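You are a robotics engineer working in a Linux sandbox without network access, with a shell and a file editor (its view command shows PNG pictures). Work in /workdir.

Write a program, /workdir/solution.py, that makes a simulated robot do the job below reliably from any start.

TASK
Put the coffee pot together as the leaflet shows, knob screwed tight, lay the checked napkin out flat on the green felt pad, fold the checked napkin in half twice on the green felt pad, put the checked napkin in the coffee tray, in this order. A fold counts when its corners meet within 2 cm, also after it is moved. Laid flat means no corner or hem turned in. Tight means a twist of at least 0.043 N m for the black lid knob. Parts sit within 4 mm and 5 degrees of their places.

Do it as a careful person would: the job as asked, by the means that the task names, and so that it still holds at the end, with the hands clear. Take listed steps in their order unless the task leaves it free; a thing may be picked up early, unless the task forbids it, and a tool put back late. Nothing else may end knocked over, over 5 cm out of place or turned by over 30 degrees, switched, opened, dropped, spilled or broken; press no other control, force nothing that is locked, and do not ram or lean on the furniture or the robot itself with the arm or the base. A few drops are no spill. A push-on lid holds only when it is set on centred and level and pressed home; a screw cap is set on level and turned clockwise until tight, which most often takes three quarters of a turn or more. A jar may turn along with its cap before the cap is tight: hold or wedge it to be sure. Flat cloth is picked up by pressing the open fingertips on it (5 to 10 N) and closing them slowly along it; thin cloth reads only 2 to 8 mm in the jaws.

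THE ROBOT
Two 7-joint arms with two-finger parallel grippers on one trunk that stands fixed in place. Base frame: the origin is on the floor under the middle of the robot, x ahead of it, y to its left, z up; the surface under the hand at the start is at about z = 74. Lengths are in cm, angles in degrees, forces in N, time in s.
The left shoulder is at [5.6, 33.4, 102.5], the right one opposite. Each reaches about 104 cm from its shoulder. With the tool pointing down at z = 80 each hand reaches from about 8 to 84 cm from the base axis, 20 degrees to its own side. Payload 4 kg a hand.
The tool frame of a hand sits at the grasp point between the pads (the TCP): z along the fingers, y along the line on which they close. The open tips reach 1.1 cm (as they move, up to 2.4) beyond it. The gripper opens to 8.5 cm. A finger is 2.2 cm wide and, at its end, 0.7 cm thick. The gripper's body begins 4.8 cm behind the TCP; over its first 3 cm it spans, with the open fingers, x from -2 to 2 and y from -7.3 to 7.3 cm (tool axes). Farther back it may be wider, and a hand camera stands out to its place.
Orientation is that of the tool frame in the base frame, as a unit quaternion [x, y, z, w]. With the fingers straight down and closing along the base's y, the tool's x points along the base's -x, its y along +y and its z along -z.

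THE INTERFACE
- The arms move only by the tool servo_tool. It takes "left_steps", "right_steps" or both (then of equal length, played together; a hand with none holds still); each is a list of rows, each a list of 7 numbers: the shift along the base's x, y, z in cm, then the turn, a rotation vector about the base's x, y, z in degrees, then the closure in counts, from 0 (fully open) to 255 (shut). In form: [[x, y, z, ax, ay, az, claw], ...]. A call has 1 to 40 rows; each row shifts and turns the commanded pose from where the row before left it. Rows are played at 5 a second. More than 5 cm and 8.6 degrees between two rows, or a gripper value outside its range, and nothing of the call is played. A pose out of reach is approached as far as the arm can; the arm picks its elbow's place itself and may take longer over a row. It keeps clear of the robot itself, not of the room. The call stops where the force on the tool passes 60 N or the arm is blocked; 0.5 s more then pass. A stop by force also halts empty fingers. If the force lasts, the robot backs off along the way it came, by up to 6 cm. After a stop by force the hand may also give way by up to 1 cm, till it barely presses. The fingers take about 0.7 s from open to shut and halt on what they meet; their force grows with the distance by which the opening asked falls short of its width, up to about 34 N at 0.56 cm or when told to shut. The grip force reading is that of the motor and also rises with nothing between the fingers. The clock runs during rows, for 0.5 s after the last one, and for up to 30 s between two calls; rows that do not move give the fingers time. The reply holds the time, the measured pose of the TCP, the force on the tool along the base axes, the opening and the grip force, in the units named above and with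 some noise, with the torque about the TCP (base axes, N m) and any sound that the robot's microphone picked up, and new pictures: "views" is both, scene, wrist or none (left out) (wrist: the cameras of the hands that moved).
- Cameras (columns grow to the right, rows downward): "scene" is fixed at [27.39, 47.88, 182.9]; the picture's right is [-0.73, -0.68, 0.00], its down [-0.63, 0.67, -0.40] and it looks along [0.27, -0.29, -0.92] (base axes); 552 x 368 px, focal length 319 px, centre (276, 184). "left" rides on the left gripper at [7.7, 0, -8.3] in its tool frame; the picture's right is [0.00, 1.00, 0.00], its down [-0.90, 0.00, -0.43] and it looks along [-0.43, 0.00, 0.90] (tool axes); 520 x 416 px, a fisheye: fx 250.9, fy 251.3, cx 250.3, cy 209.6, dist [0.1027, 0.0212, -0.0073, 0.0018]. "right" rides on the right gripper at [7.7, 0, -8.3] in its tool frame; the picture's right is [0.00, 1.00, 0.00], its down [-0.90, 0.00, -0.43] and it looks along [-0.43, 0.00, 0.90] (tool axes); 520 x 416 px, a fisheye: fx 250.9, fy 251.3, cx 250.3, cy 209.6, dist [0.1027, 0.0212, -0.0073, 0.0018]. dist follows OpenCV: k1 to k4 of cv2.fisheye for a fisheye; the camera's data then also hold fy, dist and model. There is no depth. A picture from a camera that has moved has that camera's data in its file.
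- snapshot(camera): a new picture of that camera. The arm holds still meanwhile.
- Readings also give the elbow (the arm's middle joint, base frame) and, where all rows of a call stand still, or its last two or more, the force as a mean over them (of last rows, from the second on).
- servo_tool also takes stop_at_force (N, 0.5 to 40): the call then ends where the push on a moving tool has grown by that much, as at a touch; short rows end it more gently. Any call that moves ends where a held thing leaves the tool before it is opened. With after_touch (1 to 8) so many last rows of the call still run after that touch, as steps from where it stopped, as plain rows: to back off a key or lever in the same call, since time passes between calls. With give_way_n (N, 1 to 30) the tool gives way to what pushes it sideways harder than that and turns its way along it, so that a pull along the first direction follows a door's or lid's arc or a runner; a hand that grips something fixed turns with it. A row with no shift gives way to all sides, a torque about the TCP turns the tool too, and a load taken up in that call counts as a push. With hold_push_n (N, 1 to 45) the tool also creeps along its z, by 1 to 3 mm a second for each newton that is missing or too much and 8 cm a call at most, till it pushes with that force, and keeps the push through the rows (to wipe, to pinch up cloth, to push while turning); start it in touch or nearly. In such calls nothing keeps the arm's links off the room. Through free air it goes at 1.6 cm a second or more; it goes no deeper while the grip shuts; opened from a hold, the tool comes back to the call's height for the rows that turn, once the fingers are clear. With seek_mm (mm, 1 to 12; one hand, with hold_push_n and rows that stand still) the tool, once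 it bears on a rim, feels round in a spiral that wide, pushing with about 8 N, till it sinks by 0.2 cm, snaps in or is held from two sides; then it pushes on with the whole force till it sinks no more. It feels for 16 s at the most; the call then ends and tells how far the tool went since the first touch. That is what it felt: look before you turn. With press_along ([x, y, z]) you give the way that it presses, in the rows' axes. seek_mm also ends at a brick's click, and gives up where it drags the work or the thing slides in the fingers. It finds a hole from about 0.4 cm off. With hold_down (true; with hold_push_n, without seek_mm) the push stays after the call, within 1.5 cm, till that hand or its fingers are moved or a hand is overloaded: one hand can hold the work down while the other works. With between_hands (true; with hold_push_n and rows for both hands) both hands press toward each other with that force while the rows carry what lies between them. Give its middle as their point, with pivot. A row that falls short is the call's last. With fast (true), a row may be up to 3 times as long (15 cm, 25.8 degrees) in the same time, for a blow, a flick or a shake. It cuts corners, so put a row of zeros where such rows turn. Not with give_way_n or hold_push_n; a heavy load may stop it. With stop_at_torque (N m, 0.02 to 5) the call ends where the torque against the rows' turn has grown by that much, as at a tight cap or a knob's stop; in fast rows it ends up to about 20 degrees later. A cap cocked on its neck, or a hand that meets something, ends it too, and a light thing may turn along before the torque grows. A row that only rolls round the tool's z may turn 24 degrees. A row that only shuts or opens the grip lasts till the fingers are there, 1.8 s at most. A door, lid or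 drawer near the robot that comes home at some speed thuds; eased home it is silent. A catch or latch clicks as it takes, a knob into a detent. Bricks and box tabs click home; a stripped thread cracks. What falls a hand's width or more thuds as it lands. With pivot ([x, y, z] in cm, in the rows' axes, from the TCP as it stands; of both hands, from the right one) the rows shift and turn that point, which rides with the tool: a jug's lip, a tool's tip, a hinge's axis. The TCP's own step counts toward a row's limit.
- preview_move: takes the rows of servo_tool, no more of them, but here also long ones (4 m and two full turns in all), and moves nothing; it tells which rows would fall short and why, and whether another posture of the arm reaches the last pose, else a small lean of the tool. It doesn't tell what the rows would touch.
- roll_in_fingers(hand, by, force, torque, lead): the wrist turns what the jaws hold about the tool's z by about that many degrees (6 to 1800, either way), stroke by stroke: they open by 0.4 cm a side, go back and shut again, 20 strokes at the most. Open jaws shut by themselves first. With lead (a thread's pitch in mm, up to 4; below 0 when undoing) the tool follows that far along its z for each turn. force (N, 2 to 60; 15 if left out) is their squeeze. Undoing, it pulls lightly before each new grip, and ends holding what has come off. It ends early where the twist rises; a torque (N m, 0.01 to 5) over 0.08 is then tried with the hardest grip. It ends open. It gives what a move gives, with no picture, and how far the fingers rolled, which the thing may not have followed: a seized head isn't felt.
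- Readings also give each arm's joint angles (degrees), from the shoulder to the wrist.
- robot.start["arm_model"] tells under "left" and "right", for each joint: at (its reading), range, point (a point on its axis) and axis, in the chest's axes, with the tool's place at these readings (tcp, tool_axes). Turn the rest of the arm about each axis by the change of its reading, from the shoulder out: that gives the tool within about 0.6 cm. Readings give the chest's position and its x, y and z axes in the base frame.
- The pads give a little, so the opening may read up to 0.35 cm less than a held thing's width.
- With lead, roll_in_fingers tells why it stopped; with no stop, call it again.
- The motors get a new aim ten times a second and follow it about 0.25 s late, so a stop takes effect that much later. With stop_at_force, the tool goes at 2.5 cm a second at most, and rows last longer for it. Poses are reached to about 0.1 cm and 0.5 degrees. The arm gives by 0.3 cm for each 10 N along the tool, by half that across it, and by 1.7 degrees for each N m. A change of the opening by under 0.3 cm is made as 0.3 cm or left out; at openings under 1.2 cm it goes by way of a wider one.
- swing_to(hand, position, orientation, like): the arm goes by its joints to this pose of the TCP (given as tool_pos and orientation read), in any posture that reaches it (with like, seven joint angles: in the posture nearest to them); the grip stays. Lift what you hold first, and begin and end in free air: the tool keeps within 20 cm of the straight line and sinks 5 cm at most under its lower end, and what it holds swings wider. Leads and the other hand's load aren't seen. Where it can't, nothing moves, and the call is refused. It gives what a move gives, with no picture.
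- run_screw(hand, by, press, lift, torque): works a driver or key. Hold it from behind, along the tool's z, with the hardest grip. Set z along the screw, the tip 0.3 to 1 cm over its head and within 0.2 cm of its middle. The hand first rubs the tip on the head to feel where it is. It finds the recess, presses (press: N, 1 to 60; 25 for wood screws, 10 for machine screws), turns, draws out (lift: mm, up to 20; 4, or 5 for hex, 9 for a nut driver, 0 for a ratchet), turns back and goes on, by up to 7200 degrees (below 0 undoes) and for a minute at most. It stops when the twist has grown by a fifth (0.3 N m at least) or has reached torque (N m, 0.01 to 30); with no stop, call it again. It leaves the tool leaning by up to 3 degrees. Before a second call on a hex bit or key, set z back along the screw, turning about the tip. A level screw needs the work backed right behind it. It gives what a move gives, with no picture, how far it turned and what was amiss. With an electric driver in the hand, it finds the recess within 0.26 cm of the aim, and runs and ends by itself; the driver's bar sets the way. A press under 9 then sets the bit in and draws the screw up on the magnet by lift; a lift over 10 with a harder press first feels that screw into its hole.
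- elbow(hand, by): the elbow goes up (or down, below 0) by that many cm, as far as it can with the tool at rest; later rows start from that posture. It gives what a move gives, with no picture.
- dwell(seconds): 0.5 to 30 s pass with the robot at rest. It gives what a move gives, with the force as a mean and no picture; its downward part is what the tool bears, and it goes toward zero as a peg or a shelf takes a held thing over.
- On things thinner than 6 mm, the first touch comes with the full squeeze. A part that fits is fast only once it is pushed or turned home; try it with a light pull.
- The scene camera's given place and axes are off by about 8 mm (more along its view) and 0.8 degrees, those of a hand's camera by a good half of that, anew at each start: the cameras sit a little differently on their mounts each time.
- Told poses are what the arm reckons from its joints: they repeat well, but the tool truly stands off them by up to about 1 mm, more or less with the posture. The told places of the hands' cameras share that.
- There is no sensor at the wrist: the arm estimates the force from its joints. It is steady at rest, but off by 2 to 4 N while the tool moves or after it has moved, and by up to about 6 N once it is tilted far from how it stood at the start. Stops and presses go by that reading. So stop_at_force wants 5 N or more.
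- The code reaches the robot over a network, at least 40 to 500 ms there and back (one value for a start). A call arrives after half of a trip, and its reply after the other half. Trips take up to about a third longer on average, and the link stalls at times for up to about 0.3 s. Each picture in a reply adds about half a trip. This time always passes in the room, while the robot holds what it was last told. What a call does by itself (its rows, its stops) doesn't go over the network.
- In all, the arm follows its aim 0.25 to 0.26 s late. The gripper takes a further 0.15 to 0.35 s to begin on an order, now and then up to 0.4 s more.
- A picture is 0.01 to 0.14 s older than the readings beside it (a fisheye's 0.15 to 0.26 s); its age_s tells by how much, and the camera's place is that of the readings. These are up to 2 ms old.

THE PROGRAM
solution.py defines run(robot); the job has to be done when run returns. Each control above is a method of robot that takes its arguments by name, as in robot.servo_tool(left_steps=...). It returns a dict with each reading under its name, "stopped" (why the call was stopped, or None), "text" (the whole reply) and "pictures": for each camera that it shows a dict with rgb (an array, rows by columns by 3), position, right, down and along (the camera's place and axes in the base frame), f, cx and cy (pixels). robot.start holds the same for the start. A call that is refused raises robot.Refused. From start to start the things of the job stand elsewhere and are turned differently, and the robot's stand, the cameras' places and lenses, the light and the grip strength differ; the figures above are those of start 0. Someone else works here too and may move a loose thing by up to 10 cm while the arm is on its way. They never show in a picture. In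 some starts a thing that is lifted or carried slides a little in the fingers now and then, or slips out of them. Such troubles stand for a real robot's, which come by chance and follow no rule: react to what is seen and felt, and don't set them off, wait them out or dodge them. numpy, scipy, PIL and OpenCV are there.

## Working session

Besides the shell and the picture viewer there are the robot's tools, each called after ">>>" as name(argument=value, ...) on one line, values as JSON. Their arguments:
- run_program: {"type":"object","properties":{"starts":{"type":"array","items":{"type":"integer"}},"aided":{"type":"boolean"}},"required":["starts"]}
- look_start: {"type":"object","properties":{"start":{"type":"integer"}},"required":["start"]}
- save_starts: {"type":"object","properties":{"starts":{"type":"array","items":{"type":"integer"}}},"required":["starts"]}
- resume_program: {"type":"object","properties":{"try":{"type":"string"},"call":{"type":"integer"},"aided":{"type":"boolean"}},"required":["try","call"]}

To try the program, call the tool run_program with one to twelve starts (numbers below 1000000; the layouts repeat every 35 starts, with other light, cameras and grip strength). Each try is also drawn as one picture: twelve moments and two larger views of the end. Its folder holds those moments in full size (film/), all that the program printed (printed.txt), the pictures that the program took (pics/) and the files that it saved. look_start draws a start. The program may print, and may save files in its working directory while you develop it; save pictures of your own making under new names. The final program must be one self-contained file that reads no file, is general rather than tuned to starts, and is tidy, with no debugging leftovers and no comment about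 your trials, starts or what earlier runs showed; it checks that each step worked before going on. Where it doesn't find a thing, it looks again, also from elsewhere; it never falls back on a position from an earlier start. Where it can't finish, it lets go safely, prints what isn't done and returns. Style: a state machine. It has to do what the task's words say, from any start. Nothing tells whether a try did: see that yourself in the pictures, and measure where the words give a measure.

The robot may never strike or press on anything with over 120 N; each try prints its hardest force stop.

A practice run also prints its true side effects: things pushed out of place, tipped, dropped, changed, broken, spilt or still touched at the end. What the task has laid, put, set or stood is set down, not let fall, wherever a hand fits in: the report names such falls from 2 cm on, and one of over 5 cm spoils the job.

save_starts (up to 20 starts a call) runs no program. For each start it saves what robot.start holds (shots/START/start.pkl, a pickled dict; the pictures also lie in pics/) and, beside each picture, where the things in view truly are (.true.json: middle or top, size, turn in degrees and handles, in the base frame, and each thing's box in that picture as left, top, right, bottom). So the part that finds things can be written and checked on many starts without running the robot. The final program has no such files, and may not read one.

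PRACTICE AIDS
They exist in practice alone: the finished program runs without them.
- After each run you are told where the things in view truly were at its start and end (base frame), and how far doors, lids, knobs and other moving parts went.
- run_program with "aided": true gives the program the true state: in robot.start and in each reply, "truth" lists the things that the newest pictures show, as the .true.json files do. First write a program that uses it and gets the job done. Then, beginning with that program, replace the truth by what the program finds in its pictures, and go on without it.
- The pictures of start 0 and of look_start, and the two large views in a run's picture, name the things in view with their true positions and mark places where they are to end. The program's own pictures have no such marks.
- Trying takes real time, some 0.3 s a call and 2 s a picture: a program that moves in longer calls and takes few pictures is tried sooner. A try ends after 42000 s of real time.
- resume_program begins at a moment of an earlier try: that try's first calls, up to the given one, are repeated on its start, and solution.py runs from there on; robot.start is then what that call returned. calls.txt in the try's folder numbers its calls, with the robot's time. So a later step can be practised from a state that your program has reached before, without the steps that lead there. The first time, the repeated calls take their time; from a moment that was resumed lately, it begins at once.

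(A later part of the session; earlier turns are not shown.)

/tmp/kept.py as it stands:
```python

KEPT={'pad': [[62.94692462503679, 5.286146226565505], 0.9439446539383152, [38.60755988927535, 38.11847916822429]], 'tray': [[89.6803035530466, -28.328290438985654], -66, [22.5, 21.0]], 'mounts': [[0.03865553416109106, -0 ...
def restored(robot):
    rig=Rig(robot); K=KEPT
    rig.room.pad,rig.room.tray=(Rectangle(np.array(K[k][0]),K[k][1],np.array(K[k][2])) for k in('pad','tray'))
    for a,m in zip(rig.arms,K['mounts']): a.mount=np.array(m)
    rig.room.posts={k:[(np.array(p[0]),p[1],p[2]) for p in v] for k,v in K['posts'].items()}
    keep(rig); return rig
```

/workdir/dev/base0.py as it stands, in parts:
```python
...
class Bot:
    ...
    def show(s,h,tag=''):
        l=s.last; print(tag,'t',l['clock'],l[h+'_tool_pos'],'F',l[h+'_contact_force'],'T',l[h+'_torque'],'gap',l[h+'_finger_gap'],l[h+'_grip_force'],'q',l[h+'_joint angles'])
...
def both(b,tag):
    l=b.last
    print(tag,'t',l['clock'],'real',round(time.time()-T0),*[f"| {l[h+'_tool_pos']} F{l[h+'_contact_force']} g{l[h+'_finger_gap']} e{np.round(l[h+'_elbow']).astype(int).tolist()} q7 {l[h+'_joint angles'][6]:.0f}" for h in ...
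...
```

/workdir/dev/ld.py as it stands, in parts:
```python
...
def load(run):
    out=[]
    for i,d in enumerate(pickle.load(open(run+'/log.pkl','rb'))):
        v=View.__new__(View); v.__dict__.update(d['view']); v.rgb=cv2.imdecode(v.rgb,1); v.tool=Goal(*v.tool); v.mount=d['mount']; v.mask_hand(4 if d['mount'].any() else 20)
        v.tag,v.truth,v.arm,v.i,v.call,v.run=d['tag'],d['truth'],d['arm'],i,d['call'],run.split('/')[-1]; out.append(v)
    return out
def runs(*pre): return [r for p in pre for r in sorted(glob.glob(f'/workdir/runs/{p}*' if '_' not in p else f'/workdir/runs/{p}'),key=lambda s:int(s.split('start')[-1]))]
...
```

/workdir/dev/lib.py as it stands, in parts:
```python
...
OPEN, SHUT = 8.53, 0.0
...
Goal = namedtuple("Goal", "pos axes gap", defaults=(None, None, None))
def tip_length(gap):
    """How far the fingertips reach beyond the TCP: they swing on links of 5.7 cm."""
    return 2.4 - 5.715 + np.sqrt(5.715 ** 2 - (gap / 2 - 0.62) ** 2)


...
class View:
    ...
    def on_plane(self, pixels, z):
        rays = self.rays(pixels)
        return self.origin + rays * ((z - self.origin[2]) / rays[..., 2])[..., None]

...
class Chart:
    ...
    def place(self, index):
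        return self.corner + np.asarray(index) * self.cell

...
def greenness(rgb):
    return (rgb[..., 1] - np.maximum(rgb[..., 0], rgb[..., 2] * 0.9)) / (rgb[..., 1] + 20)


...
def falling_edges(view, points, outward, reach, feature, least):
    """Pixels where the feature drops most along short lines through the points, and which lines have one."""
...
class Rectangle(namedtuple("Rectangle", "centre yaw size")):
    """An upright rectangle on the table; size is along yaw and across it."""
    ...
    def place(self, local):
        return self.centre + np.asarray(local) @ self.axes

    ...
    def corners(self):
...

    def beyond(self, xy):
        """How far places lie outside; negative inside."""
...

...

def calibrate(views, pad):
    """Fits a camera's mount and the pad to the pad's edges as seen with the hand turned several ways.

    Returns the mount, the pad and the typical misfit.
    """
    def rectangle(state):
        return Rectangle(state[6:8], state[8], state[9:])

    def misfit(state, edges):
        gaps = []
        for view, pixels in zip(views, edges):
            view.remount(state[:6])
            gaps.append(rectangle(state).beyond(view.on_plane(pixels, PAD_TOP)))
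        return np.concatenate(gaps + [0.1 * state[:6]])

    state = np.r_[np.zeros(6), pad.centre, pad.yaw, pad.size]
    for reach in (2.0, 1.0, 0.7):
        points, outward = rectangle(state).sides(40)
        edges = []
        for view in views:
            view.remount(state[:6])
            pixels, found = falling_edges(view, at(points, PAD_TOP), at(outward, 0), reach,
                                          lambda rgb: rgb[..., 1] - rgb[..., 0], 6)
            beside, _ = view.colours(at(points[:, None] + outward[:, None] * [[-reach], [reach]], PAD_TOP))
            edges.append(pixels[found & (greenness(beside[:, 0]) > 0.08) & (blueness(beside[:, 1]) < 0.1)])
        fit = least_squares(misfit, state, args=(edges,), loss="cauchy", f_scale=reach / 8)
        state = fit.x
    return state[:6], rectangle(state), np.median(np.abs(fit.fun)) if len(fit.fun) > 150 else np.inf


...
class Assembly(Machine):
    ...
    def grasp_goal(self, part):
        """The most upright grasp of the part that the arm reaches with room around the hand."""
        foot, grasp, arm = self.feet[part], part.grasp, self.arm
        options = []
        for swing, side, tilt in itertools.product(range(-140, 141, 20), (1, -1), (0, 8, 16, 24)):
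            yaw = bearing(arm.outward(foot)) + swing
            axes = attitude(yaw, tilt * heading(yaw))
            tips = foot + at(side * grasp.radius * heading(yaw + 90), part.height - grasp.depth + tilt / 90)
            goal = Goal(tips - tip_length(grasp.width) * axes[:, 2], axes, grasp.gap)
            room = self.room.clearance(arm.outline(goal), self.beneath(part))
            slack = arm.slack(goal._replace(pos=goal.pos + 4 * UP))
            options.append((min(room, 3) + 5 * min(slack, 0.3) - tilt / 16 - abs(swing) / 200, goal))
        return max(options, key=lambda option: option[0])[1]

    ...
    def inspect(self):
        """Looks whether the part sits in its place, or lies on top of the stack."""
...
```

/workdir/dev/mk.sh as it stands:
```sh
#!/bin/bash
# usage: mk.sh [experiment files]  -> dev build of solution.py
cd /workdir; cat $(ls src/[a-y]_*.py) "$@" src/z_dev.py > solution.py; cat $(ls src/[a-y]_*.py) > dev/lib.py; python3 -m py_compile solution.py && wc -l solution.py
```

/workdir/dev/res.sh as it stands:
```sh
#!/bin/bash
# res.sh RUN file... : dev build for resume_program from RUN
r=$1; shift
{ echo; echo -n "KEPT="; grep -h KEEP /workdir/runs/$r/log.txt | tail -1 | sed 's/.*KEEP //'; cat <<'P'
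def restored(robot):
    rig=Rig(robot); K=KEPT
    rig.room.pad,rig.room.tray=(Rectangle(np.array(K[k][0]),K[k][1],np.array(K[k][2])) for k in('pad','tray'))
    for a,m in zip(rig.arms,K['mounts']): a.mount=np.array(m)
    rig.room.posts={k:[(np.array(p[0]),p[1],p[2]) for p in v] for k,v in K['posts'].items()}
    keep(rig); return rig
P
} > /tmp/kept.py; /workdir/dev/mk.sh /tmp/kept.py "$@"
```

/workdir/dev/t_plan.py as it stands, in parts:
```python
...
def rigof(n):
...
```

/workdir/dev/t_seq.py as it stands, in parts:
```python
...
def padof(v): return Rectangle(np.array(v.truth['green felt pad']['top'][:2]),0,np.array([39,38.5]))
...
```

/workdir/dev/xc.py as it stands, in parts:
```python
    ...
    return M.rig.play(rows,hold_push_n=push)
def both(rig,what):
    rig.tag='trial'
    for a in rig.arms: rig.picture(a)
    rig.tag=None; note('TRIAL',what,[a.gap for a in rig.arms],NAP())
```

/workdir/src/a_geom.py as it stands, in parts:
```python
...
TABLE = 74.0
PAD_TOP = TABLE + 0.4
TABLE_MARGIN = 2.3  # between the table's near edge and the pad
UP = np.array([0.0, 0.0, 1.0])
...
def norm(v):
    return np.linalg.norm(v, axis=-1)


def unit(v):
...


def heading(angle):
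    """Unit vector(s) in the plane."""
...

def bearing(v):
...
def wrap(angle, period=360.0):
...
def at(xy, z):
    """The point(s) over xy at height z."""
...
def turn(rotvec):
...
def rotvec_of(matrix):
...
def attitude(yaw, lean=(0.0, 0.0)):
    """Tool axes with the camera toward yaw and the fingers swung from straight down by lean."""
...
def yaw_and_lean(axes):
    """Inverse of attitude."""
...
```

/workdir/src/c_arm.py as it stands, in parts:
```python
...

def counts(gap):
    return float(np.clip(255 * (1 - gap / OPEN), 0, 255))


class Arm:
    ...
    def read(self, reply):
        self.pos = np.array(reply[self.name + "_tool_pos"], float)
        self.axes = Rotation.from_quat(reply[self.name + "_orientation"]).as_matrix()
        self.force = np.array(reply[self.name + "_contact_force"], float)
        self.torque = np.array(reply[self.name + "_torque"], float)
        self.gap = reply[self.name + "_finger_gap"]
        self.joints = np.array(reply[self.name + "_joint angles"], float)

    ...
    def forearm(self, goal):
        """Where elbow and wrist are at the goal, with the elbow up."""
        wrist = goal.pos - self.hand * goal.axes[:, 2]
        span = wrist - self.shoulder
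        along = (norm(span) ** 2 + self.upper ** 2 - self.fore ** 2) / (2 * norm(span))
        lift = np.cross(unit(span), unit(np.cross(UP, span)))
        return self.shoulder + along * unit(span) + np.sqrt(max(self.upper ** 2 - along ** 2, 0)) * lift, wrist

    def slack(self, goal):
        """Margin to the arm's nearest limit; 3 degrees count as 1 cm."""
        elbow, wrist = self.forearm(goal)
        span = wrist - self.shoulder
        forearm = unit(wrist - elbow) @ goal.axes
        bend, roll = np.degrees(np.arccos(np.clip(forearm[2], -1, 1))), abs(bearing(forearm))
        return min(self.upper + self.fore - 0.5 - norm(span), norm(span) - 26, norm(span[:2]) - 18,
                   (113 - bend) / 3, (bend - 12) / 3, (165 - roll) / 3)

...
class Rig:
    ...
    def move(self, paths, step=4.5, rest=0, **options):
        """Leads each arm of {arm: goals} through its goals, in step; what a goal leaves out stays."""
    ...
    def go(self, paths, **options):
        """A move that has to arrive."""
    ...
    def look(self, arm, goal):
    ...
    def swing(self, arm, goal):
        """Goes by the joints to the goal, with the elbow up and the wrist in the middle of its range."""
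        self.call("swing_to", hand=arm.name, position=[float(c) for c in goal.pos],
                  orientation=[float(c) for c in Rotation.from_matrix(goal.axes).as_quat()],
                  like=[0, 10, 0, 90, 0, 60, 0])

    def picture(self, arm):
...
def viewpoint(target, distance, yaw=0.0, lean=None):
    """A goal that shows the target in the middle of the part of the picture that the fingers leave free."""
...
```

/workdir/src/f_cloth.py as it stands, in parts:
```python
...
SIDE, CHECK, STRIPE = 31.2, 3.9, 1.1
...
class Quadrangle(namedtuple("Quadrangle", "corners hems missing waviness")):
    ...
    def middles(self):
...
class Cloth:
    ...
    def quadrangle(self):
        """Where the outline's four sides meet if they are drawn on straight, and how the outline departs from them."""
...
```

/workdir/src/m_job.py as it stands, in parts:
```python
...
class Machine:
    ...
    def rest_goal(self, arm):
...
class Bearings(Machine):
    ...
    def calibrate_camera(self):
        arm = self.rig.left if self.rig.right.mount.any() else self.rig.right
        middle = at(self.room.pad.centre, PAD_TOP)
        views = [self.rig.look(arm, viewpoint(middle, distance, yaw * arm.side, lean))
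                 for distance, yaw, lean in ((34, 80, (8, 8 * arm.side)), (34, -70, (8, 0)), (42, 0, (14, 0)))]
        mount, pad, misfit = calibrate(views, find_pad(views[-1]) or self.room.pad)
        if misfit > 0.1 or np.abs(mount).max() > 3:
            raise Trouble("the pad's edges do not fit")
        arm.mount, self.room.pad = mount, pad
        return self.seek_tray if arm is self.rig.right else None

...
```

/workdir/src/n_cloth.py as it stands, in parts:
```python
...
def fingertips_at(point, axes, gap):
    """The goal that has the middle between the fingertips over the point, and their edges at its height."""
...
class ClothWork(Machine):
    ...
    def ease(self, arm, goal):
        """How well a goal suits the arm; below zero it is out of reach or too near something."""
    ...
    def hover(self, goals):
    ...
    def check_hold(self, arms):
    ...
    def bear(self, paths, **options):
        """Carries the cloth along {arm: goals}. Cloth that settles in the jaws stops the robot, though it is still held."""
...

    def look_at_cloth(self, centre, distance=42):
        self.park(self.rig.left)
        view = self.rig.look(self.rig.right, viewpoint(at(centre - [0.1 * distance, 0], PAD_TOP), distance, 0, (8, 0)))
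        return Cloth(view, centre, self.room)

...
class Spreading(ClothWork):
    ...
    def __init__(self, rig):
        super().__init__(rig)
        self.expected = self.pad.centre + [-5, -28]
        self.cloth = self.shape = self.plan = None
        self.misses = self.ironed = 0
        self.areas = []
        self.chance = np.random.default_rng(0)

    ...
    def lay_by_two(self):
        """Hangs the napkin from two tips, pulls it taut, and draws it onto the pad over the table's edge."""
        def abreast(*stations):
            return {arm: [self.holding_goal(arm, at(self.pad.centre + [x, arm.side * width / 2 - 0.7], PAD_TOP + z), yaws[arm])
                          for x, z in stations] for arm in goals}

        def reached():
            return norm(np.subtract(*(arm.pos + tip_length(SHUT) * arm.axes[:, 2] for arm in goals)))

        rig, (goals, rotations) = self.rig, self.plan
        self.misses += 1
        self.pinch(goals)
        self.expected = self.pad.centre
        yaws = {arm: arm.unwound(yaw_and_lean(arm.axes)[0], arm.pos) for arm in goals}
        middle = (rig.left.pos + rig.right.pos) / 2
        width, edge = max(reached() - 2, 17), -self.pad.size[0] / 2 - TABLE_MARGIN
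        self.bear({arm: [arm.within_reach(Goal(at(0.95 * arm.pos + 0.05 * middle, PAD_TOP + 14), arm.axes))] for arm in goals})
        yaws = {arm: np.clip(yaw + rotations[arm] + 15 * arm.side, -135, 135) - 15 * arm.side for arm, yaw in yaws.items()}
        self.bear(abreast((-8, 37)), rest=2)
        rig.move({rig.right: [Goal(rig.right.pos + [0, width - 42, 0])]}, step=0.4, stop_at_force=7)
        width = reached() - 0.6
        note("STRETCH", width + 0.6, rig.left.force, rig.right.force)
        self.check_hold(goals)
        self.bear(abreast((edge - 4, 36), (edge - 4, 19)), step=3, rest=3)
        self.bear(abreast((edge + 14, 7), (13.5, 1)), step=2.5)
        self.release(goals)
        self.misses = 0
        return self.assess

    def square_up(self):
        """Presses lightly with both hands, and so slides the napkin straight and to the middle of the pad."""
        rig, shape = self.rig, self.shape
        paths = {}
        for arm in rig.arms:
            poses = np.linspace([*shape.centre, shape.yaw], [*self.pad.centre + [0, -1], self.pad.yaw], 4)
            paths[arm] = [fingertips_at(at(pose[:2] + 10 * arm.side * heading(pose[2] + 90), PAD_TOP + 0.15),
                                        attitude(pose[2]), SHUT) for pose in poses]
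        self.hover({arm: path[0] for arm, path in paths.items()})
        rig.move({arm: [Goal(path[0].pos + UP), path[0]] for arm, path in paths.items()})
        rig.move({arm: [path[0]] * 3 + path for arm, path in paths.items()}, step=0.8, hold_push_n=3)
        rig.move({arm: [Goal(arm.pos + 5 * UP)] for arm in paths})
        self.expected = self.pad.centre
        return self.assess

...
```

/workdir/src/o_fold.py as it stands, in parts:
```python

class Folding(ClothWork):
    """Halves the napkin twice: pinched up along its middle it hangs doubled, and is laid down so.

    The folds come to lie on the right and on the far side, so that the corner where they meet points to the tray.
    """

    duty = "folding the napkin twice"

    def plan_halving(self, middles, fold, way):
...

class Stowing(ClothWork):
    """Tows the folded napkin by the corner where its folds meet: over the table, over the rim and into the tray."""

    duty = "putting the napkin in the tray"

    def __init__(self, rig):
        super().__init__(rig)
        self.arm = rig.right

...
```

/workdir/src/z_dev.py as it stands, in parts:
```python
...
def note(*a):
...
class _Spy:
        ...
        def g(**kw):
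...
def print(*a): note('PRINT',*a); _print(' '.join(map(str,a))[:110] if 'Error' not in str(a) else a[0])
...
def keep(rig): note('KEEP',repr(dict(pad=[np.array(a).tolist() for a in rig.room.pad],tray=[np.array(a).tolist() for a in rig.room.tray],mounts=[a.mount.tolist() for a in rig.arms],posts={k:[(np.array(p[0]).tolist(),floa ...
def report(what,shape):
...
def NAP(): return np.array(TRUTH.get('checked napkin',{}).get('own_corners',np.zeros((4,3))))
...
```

View /workdir/dev/o.png

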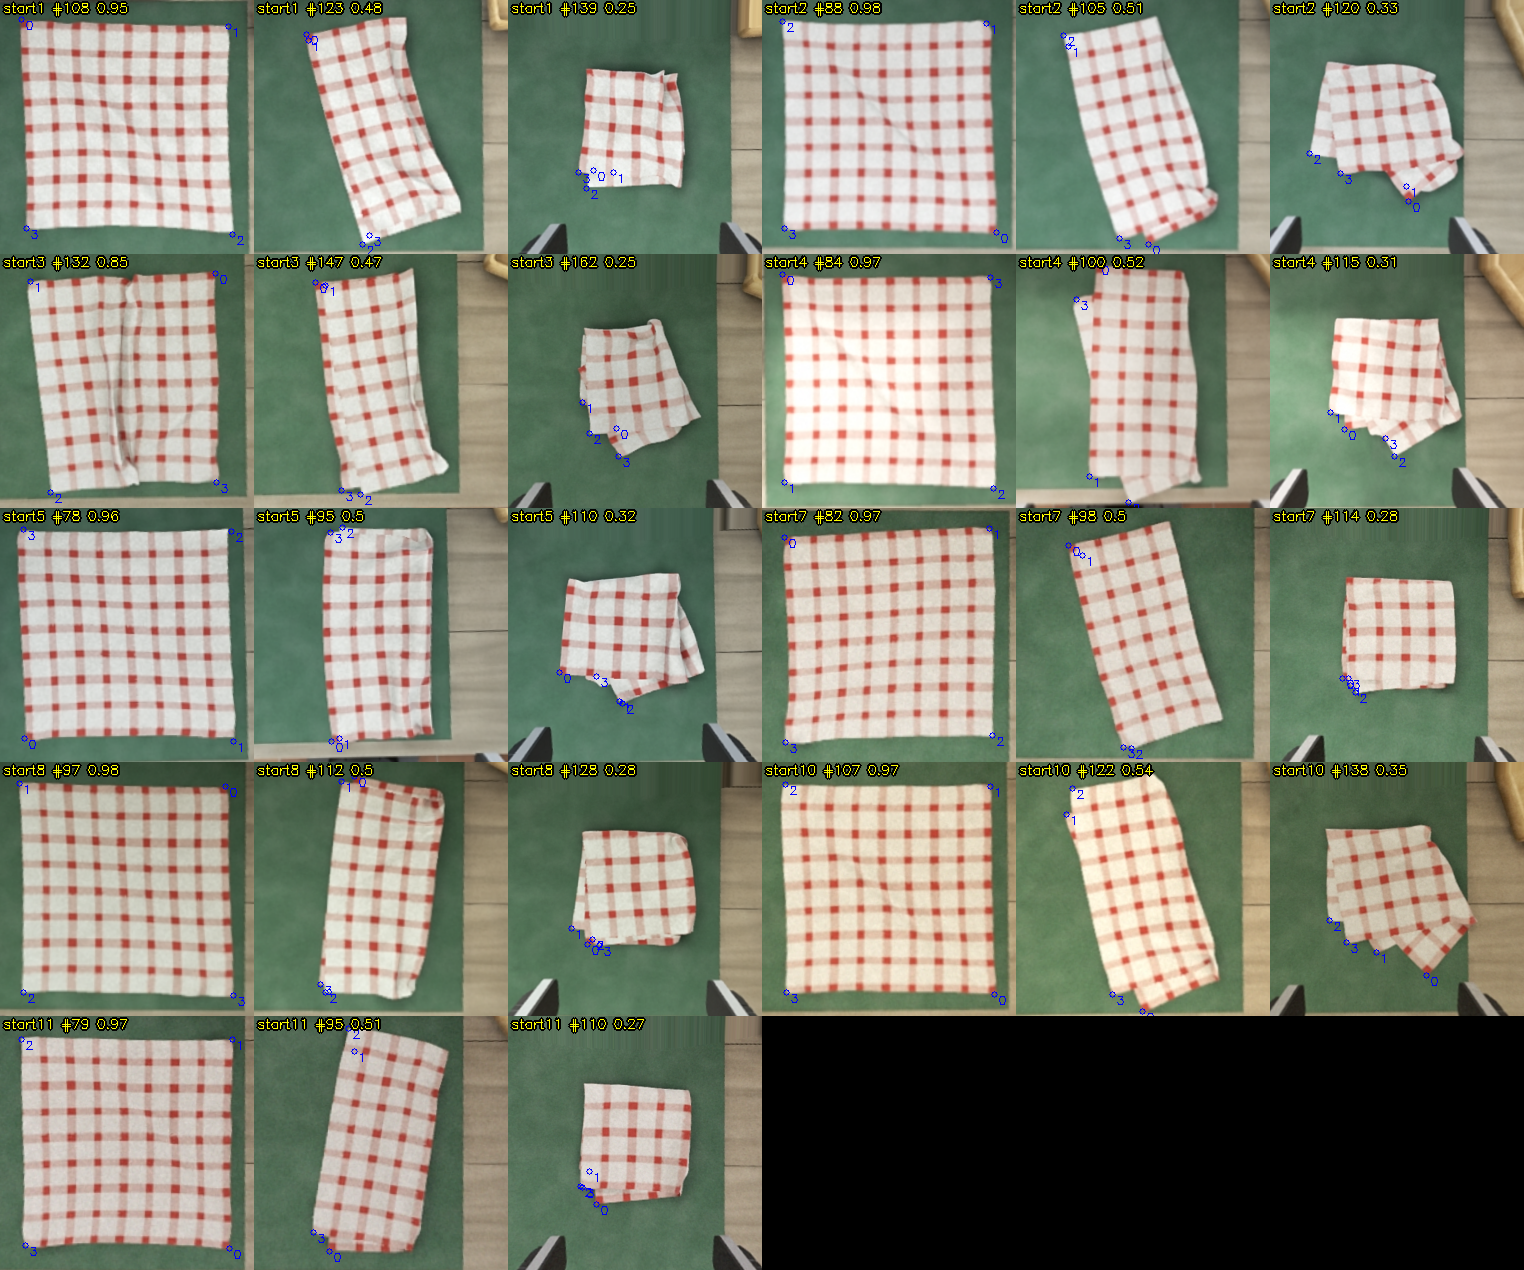

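```bash
cd /workdir && cp -r src /workdir/dev/src_bak1 && cat > /tmp/e.py <<'E'
import sys; sys.path.insert(0,'/workdir/dev'); from ed import *
sub('a_geom.py','TABLE_MARGIN = 2.3  # between the table\'s near edge and the pad','TABLE_EDGE = -22.0  # from the middle of the pad')
sub('c_arm.py','''    def slack(self, goal):''','''    def posture(self, goal):
        """The joint angles at the goal, with the elbow up."""
        elbow, wrist = self.forearm(goal)
        upper, fore, tool = unit(elbow - self.shoulder), unit(wrist - elbow), goal.axes[:, 2]
        out = at(self.outward(wrist), 0)
        left = np.cross(UP, out)
        pitches = [bearing([link[2], link @ out]) % 360 for link in (upper, fore)]
        return [bearing(out), wrap(pitches[0]), 0, wrap(pitches[1] - pitches[0]), -bearing([tool @ np.cross(left, fore), tool @ left]),
                np.degrees(np.arccos(tool @ fore)), bearing(fore @ goal.axes)]

    def slack(self, goal):''',
'''with the elbow up and the wrist in the middle of its range."""''','''with the elbow up."""''',
'like=[0, 10, 0, 90, 0, 60, 0])','like=[float(angle) for angle in arm.posture(goal)])')
sub('m_job.py','''        views = [self.rig.look(arm, viewpoint(middle, distance, yaw * arm.side, lean))
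                 for distance, yaw, lean in ((34, 80, (8, 8 * arm.side)), (34, -70, (8, 0)), (42, 0, (14, 0)))]''',
'''        views = [self.rig.look(arm, viewpoint(middle + [0, aside * arm.side, 0], distance, yaw * arm.side, lean))
                 for aside, distance, yaw, lean in ((10, 36, 80, (8, 0)), (-10, 36, -70, (8, 0)), (0, 42, 0, (14, 0)))]''')
sub('n_cloth.py','width, edge = max(reached() - 2, 17), -self.pad.size[0] / 2 - TABLE_MARGIN','width, edge = max(reached() - 2, 17), TABLE_EDGE',
'''    def look_at_cloth(self''','''    def shove(self, poses, touches, gap=SHUT):
        """Slides the cloth through the poses (x, y, yaw), pressing lightly at {arm: place on the cloth}."""
        poses = np.concatenate([np.linspace(*ends, 4) for ends in itertools.pairwise(poses)])
        paths = {arm: [fingertips_at(at(Rectangle(pose[:2], pose[2], None).place(touch), PAD_TOP + 0.25), attitude(pose[2]), gap)
                       for pose in poses] for arm, touch in touches.items()}
        self.hover({arm: path[0] for arm, path in paths.items()})
        self.rig.move({arm: [Goal(path[0].pos + UP), path[0]] for arm, path in paths.items()})
        self.rig.move({arm: [path[0]] * 2 + path for arm, path in paths.items()}, step=1.0, hold_push_n=4)
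        self.rig.move({arm: [Goal(arm.pos + 5 * UP)] for arm in paths})

    def look_at_cloth(self''')
cut('n_cloth.py','        rig, shape = self.rig, self.shape\n','        self.expected = self.pad.centre\n        return self.assess\n\n    def iron','''        self.shove([[*self.shape.centre, self.shape.yaw], [*self.pad.place([-1, -1.5]), self.pad.yaw]],
                   {arm: [0, 10 * arm.side] for arm in self.rig.arms})
''')
open('/workdir/src/f_cloth.py','a').write('''

def far_end(views, piece):
    """Refits a Rectangle of cloth on the felt to what {side: view} show of its far corners; None if they do not show."""
    def moved(state):
        return piece._replace(centre=piece.centre + state[:2], yaw=piece.yaw + state[2])

    def misfit(state, edges):
        return np.r_[moved(state).beyond(edges) - 0.1, 0.02 * state]

    state = np.zeros(3)
    for reach in (3.0, 1.0):
        points, outward = moved(state).sides(50)
        edges = []
        for side, view in views.items():
            near = np.abs(norm(points - moved(state).place(piece.size / 2 * [1, side])) - 6.5) < 4
            pixels, found = falling_edges(view, at(points[near], PAD_TOP + 0.15), at(outward[near], 0), reach,
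                                          lambda rgb: -np.clip(greenness(rgb), 0.03, 1), 0.04)
            edges.append(view.on_plane(pixels[found], PAD_TOP + 0.15))
        fit = least_squares(misfit, state, args=(np.concatenate(edges),), loss="cauchy", f_scale=reach / 4)
        state = fit.x
    note("far_end", state, (np.abs(fit.fun) < 0.35).sum(), len(fit.fun))
    return moved(state) if (np.abs(fit.fun) < 0.35).sum() > 25 else None
''')
cut('o_fold.py','class Folding','class Stowing','''OVERHANG = 2.3  # of the end that is to be gripped, beyond the table's edge
JAWS_OUT = 1.8  # from that edge to the middle of the jaws
BITE = 1.5  # from the cloth's side to the fingertips


def side_goal(arm, tips, lean, flip, gap=SHUT, toe=0.0):
    """The goal with the fingertips there, pointing inward from the arm's own side; flip rolls the jaws away from the robot."""
    axes = turn(UP * arm.side * toe) @ attitude(arm.side * flip, (0, -arm.side * lean))
    return Goal(tips - tip_length(gap) * axes[:, 2], axes, gap)


class Folding(ClothWork):
    """Halves the napkin twice.

    Each time its near end is slid just over the table's edge, where the jaws can take both corners by their faces,
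    and is then turned over onto the far end.
    """

    duty = "folding the napkin twice"
    patience = 16

    def __init__(self, rig):
        super().__init__(rig)
        self.expected = self.pad.centre
        self.folds = 0
        self.piece = None
        self.spare = {}

    @property
    def ready(self):
        """Where the piece has to lie to be gripped."""
        return self.piece._replace(centre=self.pad.place([TABLE_EDGE - OVERHANG + SIDE / 2, (-2, -7)[self.folds]]), yaw=self.pad.yaw)

    def at_edge(self, *stations):
        """Paths for both hands through the stations (out from the table's edge, in from the cloth's side, height, gap)."""
        sides = (self.piece.corners[[3, 0]] - self.pad.centre) @ self.pad.axes[1]
        return {arm: [side_goal(arm, at(self.pad.place([TABLE_EDGE - out, side - arm.side * inside]), TABLE + height), 55, 0, gap, 8)
                      for out, inside, height, gap in stations] for arm, side in zip(self.rig.arms, sides)}

    def over_piece(self, *stations, inside=BITE + 0.1, gap=SHUT):
        """Paths for both hands through the stations (back from the piece's far end, height, flip)."""
        def goal(arm, back, height, flip):
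            tips = at(self.piece.place(self.piece.size / 2 * [1, arm.side] - [back + self.spare[arm], arm.side * inside]), PAD_TOP + height)
            return max((side_goal(arm, tips, lean, flip, gap) for lean in range(45, -20, -5)),
                       key=lambda goal: min(self.ease(arm, goal._replace(pos=goal.pos + [0, arm.side * (inside + 0.5), 0])), 0.3))

        return {arm: [goal(arm, *station) for station in stations] for arm in self.rig.arms}

    # The states.

    def begin(self):
        return self.assess

    def assess(self):
        shape = self.look_at_cloth(self.expected).quadrangle()
        report("FOLD%d" % self.folds, shape)
        self.expected = shape.centre
        overhangs = (shape.middles[3] - self.pad.centre) @ self.pad.axes[0] < TABLE_EDGE + 2.5 and self.folds < 2
        size = np.array([SIDE if overhangs and shape.hems[0] > 22 else shape.hems[::2].mean(), shape.hems[1::2].mean()])
        wanted = SIDE / np.array([(1, 1), (2, 1), (2, 2)][self.folds])
        if np.abs(np.sort(size) - wanted).max() > 1.3 or shape.waviness > 2:
            raise Spoilt("the napkin does not lie as it should after %d folds" % self.folds)
        yaw = float(wrap(bearing(shape.middles[1] - shape.middles[3])))
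        self.piece = Rectangle(shape.middles[1] - size[0] / 2 * heading(yaw), yaw, size)
        if self.folds == 2:
            return None
        if size[0] < 22:
            return self.turn_lengthwise
        astray = np.abs((self.piece.corners - self.ready.corners) @ self.pad.axes.T).max(0)
        note("astray", astray, self.piece)
        return self.slide_to_edge if astray[0] > 0.45 or astray[1] > 1.2 else self.grip_end

    def turn_lengthwise(self):
        middle = self.pad.place([-1, -2])
        self.shove([[*self.piece.centre, self.piece.yaw + 90], [*middle, 80], [*middle, -4]], {self.rig.right: [0, 0]}, 8.4)
        self.expected = middle
        return self.assess

    def slide_to_edge(self):
        poses = [[*piece.centre, piece.yaw] for piece in (self.piece, self.ready)]
        if self.folds:
            self.shove(poses, {self.rig.right: [-5, 0]}, 8.4)
        else:
            self.shove(poses, {arm: [-8, 10 * arm.side] for arm in self.rig.arms})
        self.expected = self.ready.centre
        return self.assess

    def grip_end(self):
        """The lower fingers come up under the drooping corners, stroking them outward."""
        rig = self.rig
        for arm, (goal,) in self.at_edge((3, -6, 24, 7)).items():
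            rig.swing(arm, goal)
        rig.go(self.at_edge((4.3, 4.4, 6, 7)))
        rig.go(self.at_edge((4.3, 4.4, -1.3, 7), (1.5, 4.4, -1.3, 7)), step=1.2, rest=1)
        both(rig, "in")
        rig.go(self.at_edge((JAWS_OUT, BITE + 0.45, 0.4, 1.5)), step=0.3, rest=2)
        rig.go(self.at_edge((JAWS_OUT, BITE + 0.1, 0.1, SHUT)), rest=4)
        both(rig, "shut")
        self.check_hold(rig.arms)
        ends = (self.piece.corners[[3, 0]] - self.pad.centre) @ self.pad.axes[0]
        self.spare = dict(zip(rig.arms, TABLE_EDGE - JAWS_OUT - ends))
        return self.turn_over

    def turn_over(self):
        """Lifting draws the far end nearer; from the top of the arc the cameras see where it has come to rest."""
        rig = self.rig
        self.piece = self.piece._replace(centre=self.piece.place([-8, 0]))
        self.bear(self.over_piece((22.3, 5, 25), (21.5, 14.5, 70), (15, 13.5, 92), (10.5, 11, 115)), step=1.5, rest=2)
        self.piece = far_end({arm.side: rig.picture(arm) for arm in rig.arms}, self.piece) or self.piece
        note("TRIAL top", self.piece.corners[1:3], NAP())
        self.expected = self.piece.place([SIDE / 4, 0])
        self.bear(self.over_piece((6, 7, 145), (2.3, 3.5, 172), (0, 1.1, 179)), step=1.0, rest=1)
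        both(rig, "down")
        out = [self.over_piece((0, height, 179), inside=inside, gap=1.6) for inside, height in [(BITE + 0.1, 1.4)] * 3 + [(-1, 1.4), (-1, 5)]]
        rig.move({arm: [step[arm][0] for step in out] for arm in rig.arms}, step=0.8)
        both(rig, "out")
        rig.move(self.over_piece((12, 22, 100), inside=-4, gap=1.6))
        for arm in rig.arms:
            rig.swing(arm, self.rest_goal(arm))
        self.folds += 1
        return self.assess


''')
sub('c_arm.py','''def counts(gap):''','''class Spoilt(Exception):
    """The napkin is in disorder, and has to be laid out anew."""


def counts(gap):''')
s=open('/workdir/src/z_dev.py').read()
s=s.replace("""q{np.round(r[h+'_joint angles']).astype(int).tolist()}\"""","""q{np.round(r[h+'_joint angles']).astype(int).tolist()} E{r[h+'_elbow'][1]:.0f}\"""")
s+='''def both(rig,what):
    if PICS:
        rig.tag='trial'
        for a in rig.arms: rig.picture(a)
    rig.tag=None; note('TRIAL',what,[a.gap for a in rig.arms],NAP())
PICS=1
'''
open('/workdir/src/z_dev.py','w').write(s)
E
python3 /tmp/e.py
cat > dev/x1.py <<'E'


def run(robot):
    rig=restored(robot); rig.room.pad=rig.room.pad._replace(yaw=0.)
    for a in rig.arms: a.mount[3:]=rotvec_of(turn(a.mount[3:])@turn(.94*np.array([0,-.3,.95])))
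    print(Folding(rig).run())
E
dev/res.sh 050_start5 dev/x1.py; cd dev; cat > t_p6.py <<'E'
from t_plan import *
import time
for n in range(20):
    rig=rigof(n); M=Folding(rig); p=rig.room.pad.centre; print(n,p,end=' '); M.spare={a:.5 for a in rig.arms}; t=time.time()
    for M.folds,w in((0,31.2),(1,15.3)):
        M.piece=Rectangle(p,0,np.array([31.2,w])); M.piece=M.ready
        P=M.at_edge((3,-6,24,7),(4.3,4.4,6,7),(4.3,4.4,-1.3,7),(1.8,1.6,0,0))
        print('edge',[[round(a.slack(g)) for g in P[a]] for a in P],end=' ')
        M.piece=M.piece._replace(centre=M.piece.place([-8,0]))
        P=M.over_piece((21.5,14.5,70),(10.5,11,115),(6,7,145),(0,1.1,179))
        print(*[' '.join(f'{norm(yaw_and_lean(g.axes)[1])*np.sign(-a.side*g.axes[1,2]):.0f}' for g in P[a])+f'/{min(M.ease(a,g) for g in P[a]):.0f}' for a in P],sep=', ',end=' | ')
    print(round(time.time()-t,1))
print(np.round(rig.right.posture(Goal(np.array([57.61,-12.28,79.68]),side_goal(rig.right,np.zeros(3),42,172).axes))))
E
python3 t_p6.py; python3 - <<'E'
import json,glob
S=set()
for f in glob.glob('/workdir/shots/*/pics/*scene.true.json'):
    j=json.load(open(f)); j=j['things'] if isinstance(j,dict) else j
    S|={(a['name'],a['yaw']) for a in j if a['name'] in('green felt pad','blue enamel pot')}
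print(sorted(S))
E
```

```text
1836 solution.py
0 [58.  15.3] edge [[9, 3, 4, 8], [1, -2, 0, 1]] 45 45 45 -10/2, 45 45 45 45/2 | edge [[5, -3, -1, 1], [1, -1, 1, 1]] 45 45 45 45/2, 45 45 45 45/2 | 0.2
1 [58.  15.3] edge [[9, 3, 4, 8], [1, -2, 0, 1]] 45 45 35 15/2, 45 45 45 45/2 | edge [[5, -3, -1, 1], [1, -1, 1, 1]] 45 45 45 45/2, 45 45 45 45/2 | 0.2
2 [63.  10.3] edge [[11, 4, 6, 9], [6, 1, 3, 5]] 45 45 45 -10/2, 45 45 45 45/2 | edge [[7, 1, 3, 5], [6, 2, 4, 5]] 45 45 45 45/2, 45 45 45 45/2 | 0.2
3 [58.   0.3] edge [[4, -3, -1, 1], [6, -3, -1, 2]] 45 45 30 0/1, 45 45 45 45/2 | edge [[1, -2, 1, 1], [5, -3, -1, 1]] 45 45 45 40/2, 45 45 45 45/2 | 0.2
4 [58.   0.3] edge [[4, -3, -1, 1], [6, -3, -1, 2]] 45 45 25 -5/1, 45 45 45 45/2 | edge [[1, -2, 1, 1], [5, -3, -1, 1]] 45 45 45 40/1, 45 45 45 45/2 | 0.2
5 [63.   5.3] edge [[11, 2, 4, 7], [8, 1, 3, 5]] 45 45 30 -15/0, 45 45 45 45/2 | edge [[6, 2, 4, 5], [7, 1, 3, 5]] 45 45 45 35/2, 45 45 45 45/2 | 0.2
6 [58.   5.3] edge [[7, -2, 0, 2], [4, -4, -1, 1]] 45 45 45 20/1, 45 45 45 45/2 | edge [[2, -3, -1, 0], [3, -4, -1, 0]] 45 45 45 45/1, 45 45 45 45/2 | 0.2
7 [58.  15.3] edge [[9, 3, 4, 8], [1, -2, 0, 1]] 45 45 45 -10/2, 45 45 45 45/2 | edge [[5, -3, -1, 1], [1, -1, 1, 1]] 45 45 45 45/2, 45 45 45 45/2 | 0.2
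8 [58.  -4.7] edge [[3, -4, -1, 0], [9, -1, 1, 4]] 45 45 45 35/2, 45 45 45 45/2 | edge [[2, 1, 3, 3], [7, -2, 0, 3]] 45 45 45 45/2, 45 45 45 45/2 | 0.2
9 [58.   5.3] edge [[7, -2, 0, 3], [4, -4, -1, 1]] 45 45 35 -10/0, 45 45 45 45/2 | edge [[2, -3, -1, 0], [3, -4, -1, 0]] 45 45 45 40/1, 45 45 45 45/2 | 0.2
10 [63.  10.3] edge [[11, 4, 6, 9], [6, 2, 3, 5]] 45 45 45 20/2, 45 45 45 45/2 | edge [[7, 1, 3, 5], [6, 2, 4, 5]] 45 45 45 45/2, 45 45 45 45/2 | 0.2
11 [58.  -4.7] edge [[3, -4, -1, 0], [9, -1, 1, 4]] 45 45 45 30/2, 45 45 45 45/2 | edge [[2, 1, 3, 3], [7, -2, 0, 3]] 45 45 45 45/2, 45 45 45 45/2 | 0.2
12 [58.   5.3] edge [[7, -2, 0, 2], [4, -4, -1, 1]] 45 45 45 -10/1, 45 45 45 45/2 | edge [[2, -3, -1, 0], [3, -4, -1, 0]] 45 45 45 45/2, 45 45 45 45/2 | 0.2
13 [58.  15.3] edge [[9, 3, 4, 8], [1, -2, 0, 1]] 45 45 45 20/2, 45 45 45 45/2 | edge [[5, -3, -1, 1], [1, -1, 1, 1]] 45 45 45 45/2, 45 45 45 45/2 | 0.2
14 [58.  -4.7] edge [[2, -4, -1, 0], [9, -1, 1, 4]] 45 45 30 0/1, 45 45 45 45/2 | edge [[2, 1, 3, 3], [7, -2, 0, 3]] 45 45 45 40/2, 45 45 45 45/2 | 0.2
15 [58.   5.3] edge [[7, -2, 0, 2], [4, -4, -1, 1]] 45 45 40 20/2, 45 45 45 45/2 | edge [[2, -3, -1, 0], [3, -4, -1, 0]] 45 45 45 45/2, 45 45 45 45/2 | 0.2
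16 [58.   5.3] edge [[7, -2, 0, 2], [4, -4, -1, 1]] 45 45 25 -5/1, 45 45 45 45/2 | edge [[2, -3, -1, 0], [3, -4, -1, 0]] 45 45 45 35/2, 45 45 45 45/2 | 0.2
17 [58.   5.3] edge [[7, -2, 0, 2], [4, -4, -1, 1]] 45 45 30 -5/1, 45 45 45 45/2 | edge [[2, -3, -1, 0], [3, -4, -1, 0]] 45 45 45 40/2, 45 45 45 45/2 | 0.2
18 [58.  15.3] edge [[9, 3, 4, 8], [1, -2, 0, 1]] 45 45 45 30/1, 45 45 45 45/2 | edge [[5, -3, -1, 1], [1, -1, 1, 1]] 45 45 45 45/2, 45 45 45 45/2 | 0.2
19 [58.  10.3] edge [[10, 0, 2, 5], [2, -3, -1, 0]] 45 45 45 45/0, 45 45 45 45/2 | edge [[3, -4, -1, 0], [2, -3, -1, 0]] 45 45 45 45/2, 45 45 45 45/2 | 0.2
[   0.   52.    0.   92.  -57.   53. -129.]
[('blue enamel pot', -178.0), ('blue enamel pot', -23.0), ('blue enamel pot', -17.0), ('blue enamel pot', -15.0), ('blue enamel pot', -3.0), ('blue enamel pot', 0.0), ('blue enamel pot', 2.0), ('blue enamel pot', 3.0), ('blue enamel pot', 4.0), ('blue enamel pot', 5.0), ('blue enamel pot', 8.0), ('blue enamel pot', 15.0), ('blue enamel pot', 17.0), ('blue enamel pot', 24.0), ('blue enamel pot', 100.0), ('blue enamel pot', 174.0), ('green felt pad', -90.0)]
```

```bash
cd /workdir && cat > /tmp/e.py <<'E'
import sys; sys.path.insert(0,'/workdir/dev'); from ed import *
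sub('c_arm.py','norm(span) - 26,','norm(span) - 25,')
sub('o_fold.py','JAWS_OUT = 1.8','JAWS_OUT = 1.9','OVERHANG = 2.3','OVERHANG = 2.4','55, 0, gap, 8)','55, 0, gap, 4)','(-2, -7)[self','(-2.6, -7)[self',
'''        rig.go(self.at_edge((4.3, 4.4, 6, 7)))
        rig.go(self.at_edge((4.3, 4.4, -1.3, 7), (1.5, 4.4, -1.3, 7)), step=1.2, rest=1)''',
'''        rig.go(self.at_edge((0, 0.5, 6, 7)))
        rig.go(self.at_edge((2.1, 0.5, 4, 7), (2.1, 0.5, 0, 7), (JAWS_OUT, 4.4, -1.3, 7)), step=1.2, rest=1)''',
'self.at_edge((3, -6, 24, 7))','self.at_edge((-2, -6, 24, 7))',
'''            return max((side_goal(arm, tips, lean, flip, gap) for lean in range(45, -20, -5)),
                       key=lambda goal: min(self.ease(arm, goal._replace(pos=goal.pos + [0, arm.side * (inside + 0.5), 0])), 0.3))
''','''            options = []
            for lean, short in sorted(itertools.product(range(45, -15, -5), range(0, 60, 10)), key=lambda way: way[1] - way[0]):
                wide = side_goal(arm, tips + [0, arm.side * (inside + 0.5), 0], lean, flip - short)
                options.append((min(self.ease(arm, wide), 90 + arm.side * arm.posture(wide)[6]), lean, flip - short))
                if options[-1][0] > 0.2:
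                    break
            return side_goal(arm, tips, *max(options)[1:], gap)
''','self.piece.place([-8, 0]))','self.piece.place([-9.5, 0]))','(22.3, 5, 25), (21.5, 14.5, 70), (15, 13.5, 92)','(20, 5, 25), (19, 17, 70), (15, 14, 92)')
E
python3 /tmp/e.py; dev/res.sh 050_start5 dev/x1.py; cd dev; sed -i 's/(3,-6,24,7),(4.3,4.4,6,7),(4.3,4.4,-1.3,7),(1.8,1.6,0,0)/(-2,-6,24,7),(0,.5,8,7),(2.1,.5,4,7),(1.9,1.6,0,0)/; s/\[-8,0\]/[-9.5,0]/; s/(21.5,14.5,70),/(20,5,25),(19,17,70),/; s/:.0f}. for g in P\[a\])+/:.0f}:{a.side*a.unwound(yaw_and_lean(g.axes)[0],g.pos,yaw_and_lean(g.axes)[1]):.0f}'"'"' for g in P[a][-2:])+/; s/\[round(a.slack(g)) for g in P\[a\]\]/min(round(a.slack(g)) for g in P[a])/' t_p6.py; python3 t_p6.py
```

```text
1841 solution.py
0 [58.  15.3] edge [9, 2] 45:145 20:179/2, 45:145 45:179/2 | edge [3, 3] 45:145 45:179/2, 45:145 45:179/2 | 0.0
1 [58.  15.3] edge [9, 2] 45:145 20:179/2, 45:145 45:179/2 | edge [3, 3] 45:145 45:179/2, 45:145 45:179/2 | 0.0
2 [63.  10.3] edge [10, 7] 45:145 25:179/2, 45:145 45:179/2 | edge [7, 7] 45:145 45:179/2, 45:145 45:179/2 | 0.0
3 [58.   0.3] edge [2, 4] 35:145 5:149/0, 45:145 45:179/2 | edge [2, 3] 45:145 45:179/2, 45:145 45:179/2 | 0.1
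4 [58.   0.3] edge [2, 4] 30:145 5:149/0, 45:145 45:179/2 | edge [2, 3] 45:145 40:179/1, 45:145 45:179/2 | 0.1
5 [63.   5.3] edge [9, 7] 35:145 -5:139/-0, 45:145 45:179/2 | edge [7, 7] 45:145 40:179/1, 45:145 45:179/2 | 0.1
6 [58.   5.3] edge [4, 2] 45:145 35:179/1, 45:145 45:179/2 | edge [2, 2] 45:145 45:179/2, 45:145 45:179/2 | 0.0
7 [58.  15.3] edge [9, 2] 45:145 20:179/2, 45:145 45:179/2 | edge [3, 3] 45:145 45:179/2, 45:145 45:179/2 | 0.0
8 [58.  -4.7] edge [2, 6] 45:145 45:179/2, 45:145 45:179/2 | edge [4, 4] 45:145 45:179/2, 45:145 45:179/2 | 0.0
9 [58.   5.3] edge [4, 2] 45:145 -5:139/-0, 45:145 45:179/2 | edge [2, 2] 45:145 45:179/2, 45:145 45:179/2 | 0.1
10 [63.  10.3] edge [10, 7] 45:145 30:179/1, 45:145 45:179/2 | edge [7, 7] 45:145 45:179/2, 45:145 45:179/2 | 0.0
11 [58.  -4.7] edge [2, 6] 45:145 45:179/1, 45:145 45:179/2 | edge [4, 4] 45:145 45:179/2, 45:145 45:179/2 | 0.0
12 [58.   5.3] edge [4, 2] 45:145 0:139/2, 45:145 45:179/2 | edge [2, 2] 45:145 45:179/2, 45:145 45:179/2 | 0.1
13 [58.  15.3] edge [9, 2] 45:145 30:179/1, 45:145 45:179/2 | edge [3, 3] 45:145 45:179/2, 45:145 45:179/2 | 0.0
14 [58.  -4.7] edge [2, 6] 35:145 5:139/1, 45:145 45:179/2 | edge [4, 4] 45:145 45:179/2, 45:145 45:179/2 | 0.1
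15 [58.   5.3] edge [4, 2] 45:145 25:179/2, 45:145 45:179/2 | edge [2, 2] 45:145 45:179/2, 45:145 45:179/2 | 0.0
16 [58.   5.3] edge [4, 2] 45:145 -5:139/-0, 45:145 45:179/2 | edge [2, 2] 45:145 40:179/2, 45:145 45:179/2 | 0.1
17 [58.   5.3] edge [4, 2] 35:145 5:149/1, 45:145 45:179/2 | edge [2, 2] 45:145 45:179/2, 45:145 45:179/2 | 0.1
18 [58.  15.3] edge [9, 2] 45:145 45:179/1, 45:145 45:179/2 | edge [3, 3] 45:145 45:179/2, 45:145 45:179/2 | 0.0
19 [58.  10.3] edge [6, 2] 45:145 45:179/2, 45:145 45:179/2 | edge [2, 2] 45:145 45:179/2, 45:145 45:179/2 | 0.0
[   0.   52.    0.   92.  -57.   53. -129.]
```

```bash
cd /workdir/dev && cat > t_m.py <<'E'
from t_seq import *
import inspect
src=inspect.getsource(calibrate).replace('[0.1 * state[:6]]','[0.1 * state[:6],30*state[8:9]]'); exec(src)
V=load(runs('050_start5')[0]); out=[]
for a in('left','right'):
    W=[v for v in V if 'calibrate' in v.tag and v.arm==a]
    m,p,e=calibrate(W,padof(W[-1])); print(m,p,e,file=sys.stderr); out.append(m.round(3).tolist())
print(f'''

def run(robot):
    rig=restored(robot); rig.room.pad=rig.room.pad._replace(yaw=0.)
    for a,m in zip(rig.arms,{out}): a.mount=np.array(m)
    keep(rig); print(Folding(rig).run())''')
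E
python3 t_m.py > x1.py; cd ..; dev/res.sh 050_start5 dev/x1.py
```

```text
1841 solution.py[ 0.06 -0.49 -0.18  0.21  0.18 -0.52] Rectangle(centre=array([62.94,  5.31]), yaw=np.float64(2.9065065060822578e-05), size=array([38.6 , 38.12])) 0.01994365196797432
[0.1  0.37 0.09 0.05 0.21 0.3 ] Rectangle(centre=array([63.09,  5.3 ]), yaw=np.float64(5.430134163663747e-05), size=array([38.77, 38.28])) 0.016704974470115985
```

>>> resume_program(try="050_start5", call=78, aided=true)

```text
start 5: the program ran to its end; ended at 375 s after 70 calls; force stops 0; side effects: none; picture: runs/060_start5/film.png
truly, at the start (base frame, cm): blue enamel pot middle [67.5, 29.8, 80.0], turned 24.0 degrees; filter chamber middle [75.0, 46.5, 78.0], turned 94.0 degrees; coffee tamper middle [61.5, 45.4, 76.7], turned 124.0 degrees; water sieve middle [51.8, 60.1, 74.9], turned -166.0 degrees; enamel lid middle [47.2, 35.0, 75.5], turned -18.0 degrees; black lid knob middle [51.9, 47.5, 75.1], turned -37.0 degrees; checked napkin middle [56.9, -21.4, 75.5], its own corners [[49.5, -11.1, 74.5], [47.5, -18.6, 75.4], [66.1, -27.6, 74.1], [58.1, -14.6, 75.8]], 24% lying open; green felt pad top [63.0, 5.3, 74.4], turned -90.0 degrees; coffee tray top [89.7, -28.6, 74.5], turned -68.0 degrees
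truly, at the end (base frame, cm): blue enamel pot middle [67.5, 29.8, 80.0], turned 24.0 degrees; filter chamber middle [75.0, 46.5, 78.0], turned 94.0 degrees; coffee tamper middle [61.5, 45.4, 76.7], turned 124.0 degrees; water sieve middle [51.8, 60.1, 74.9], turned -166.0 degrees; enamel lid middle [47.2, 35.0, 75.5], turned -18.0 degrees; black lid knob middle [51.9, 47.5, 75.1], turned -37.0 degrees; checked napkin middle [54.9, -1.1, 74.8], its own corners [[61.9, -8.8, 75.1], [61.0, -9.6, 75.7], [61.7, -8.9, 75.4], [61.3, -8.8, 75.0]], 26% lying open; green felt pad top [63.0, 5.3, 74.4], turned -90.0 degrees; coffee tray top [89.7, -28.6, 74.5], turned -68.0 degrees
True
```

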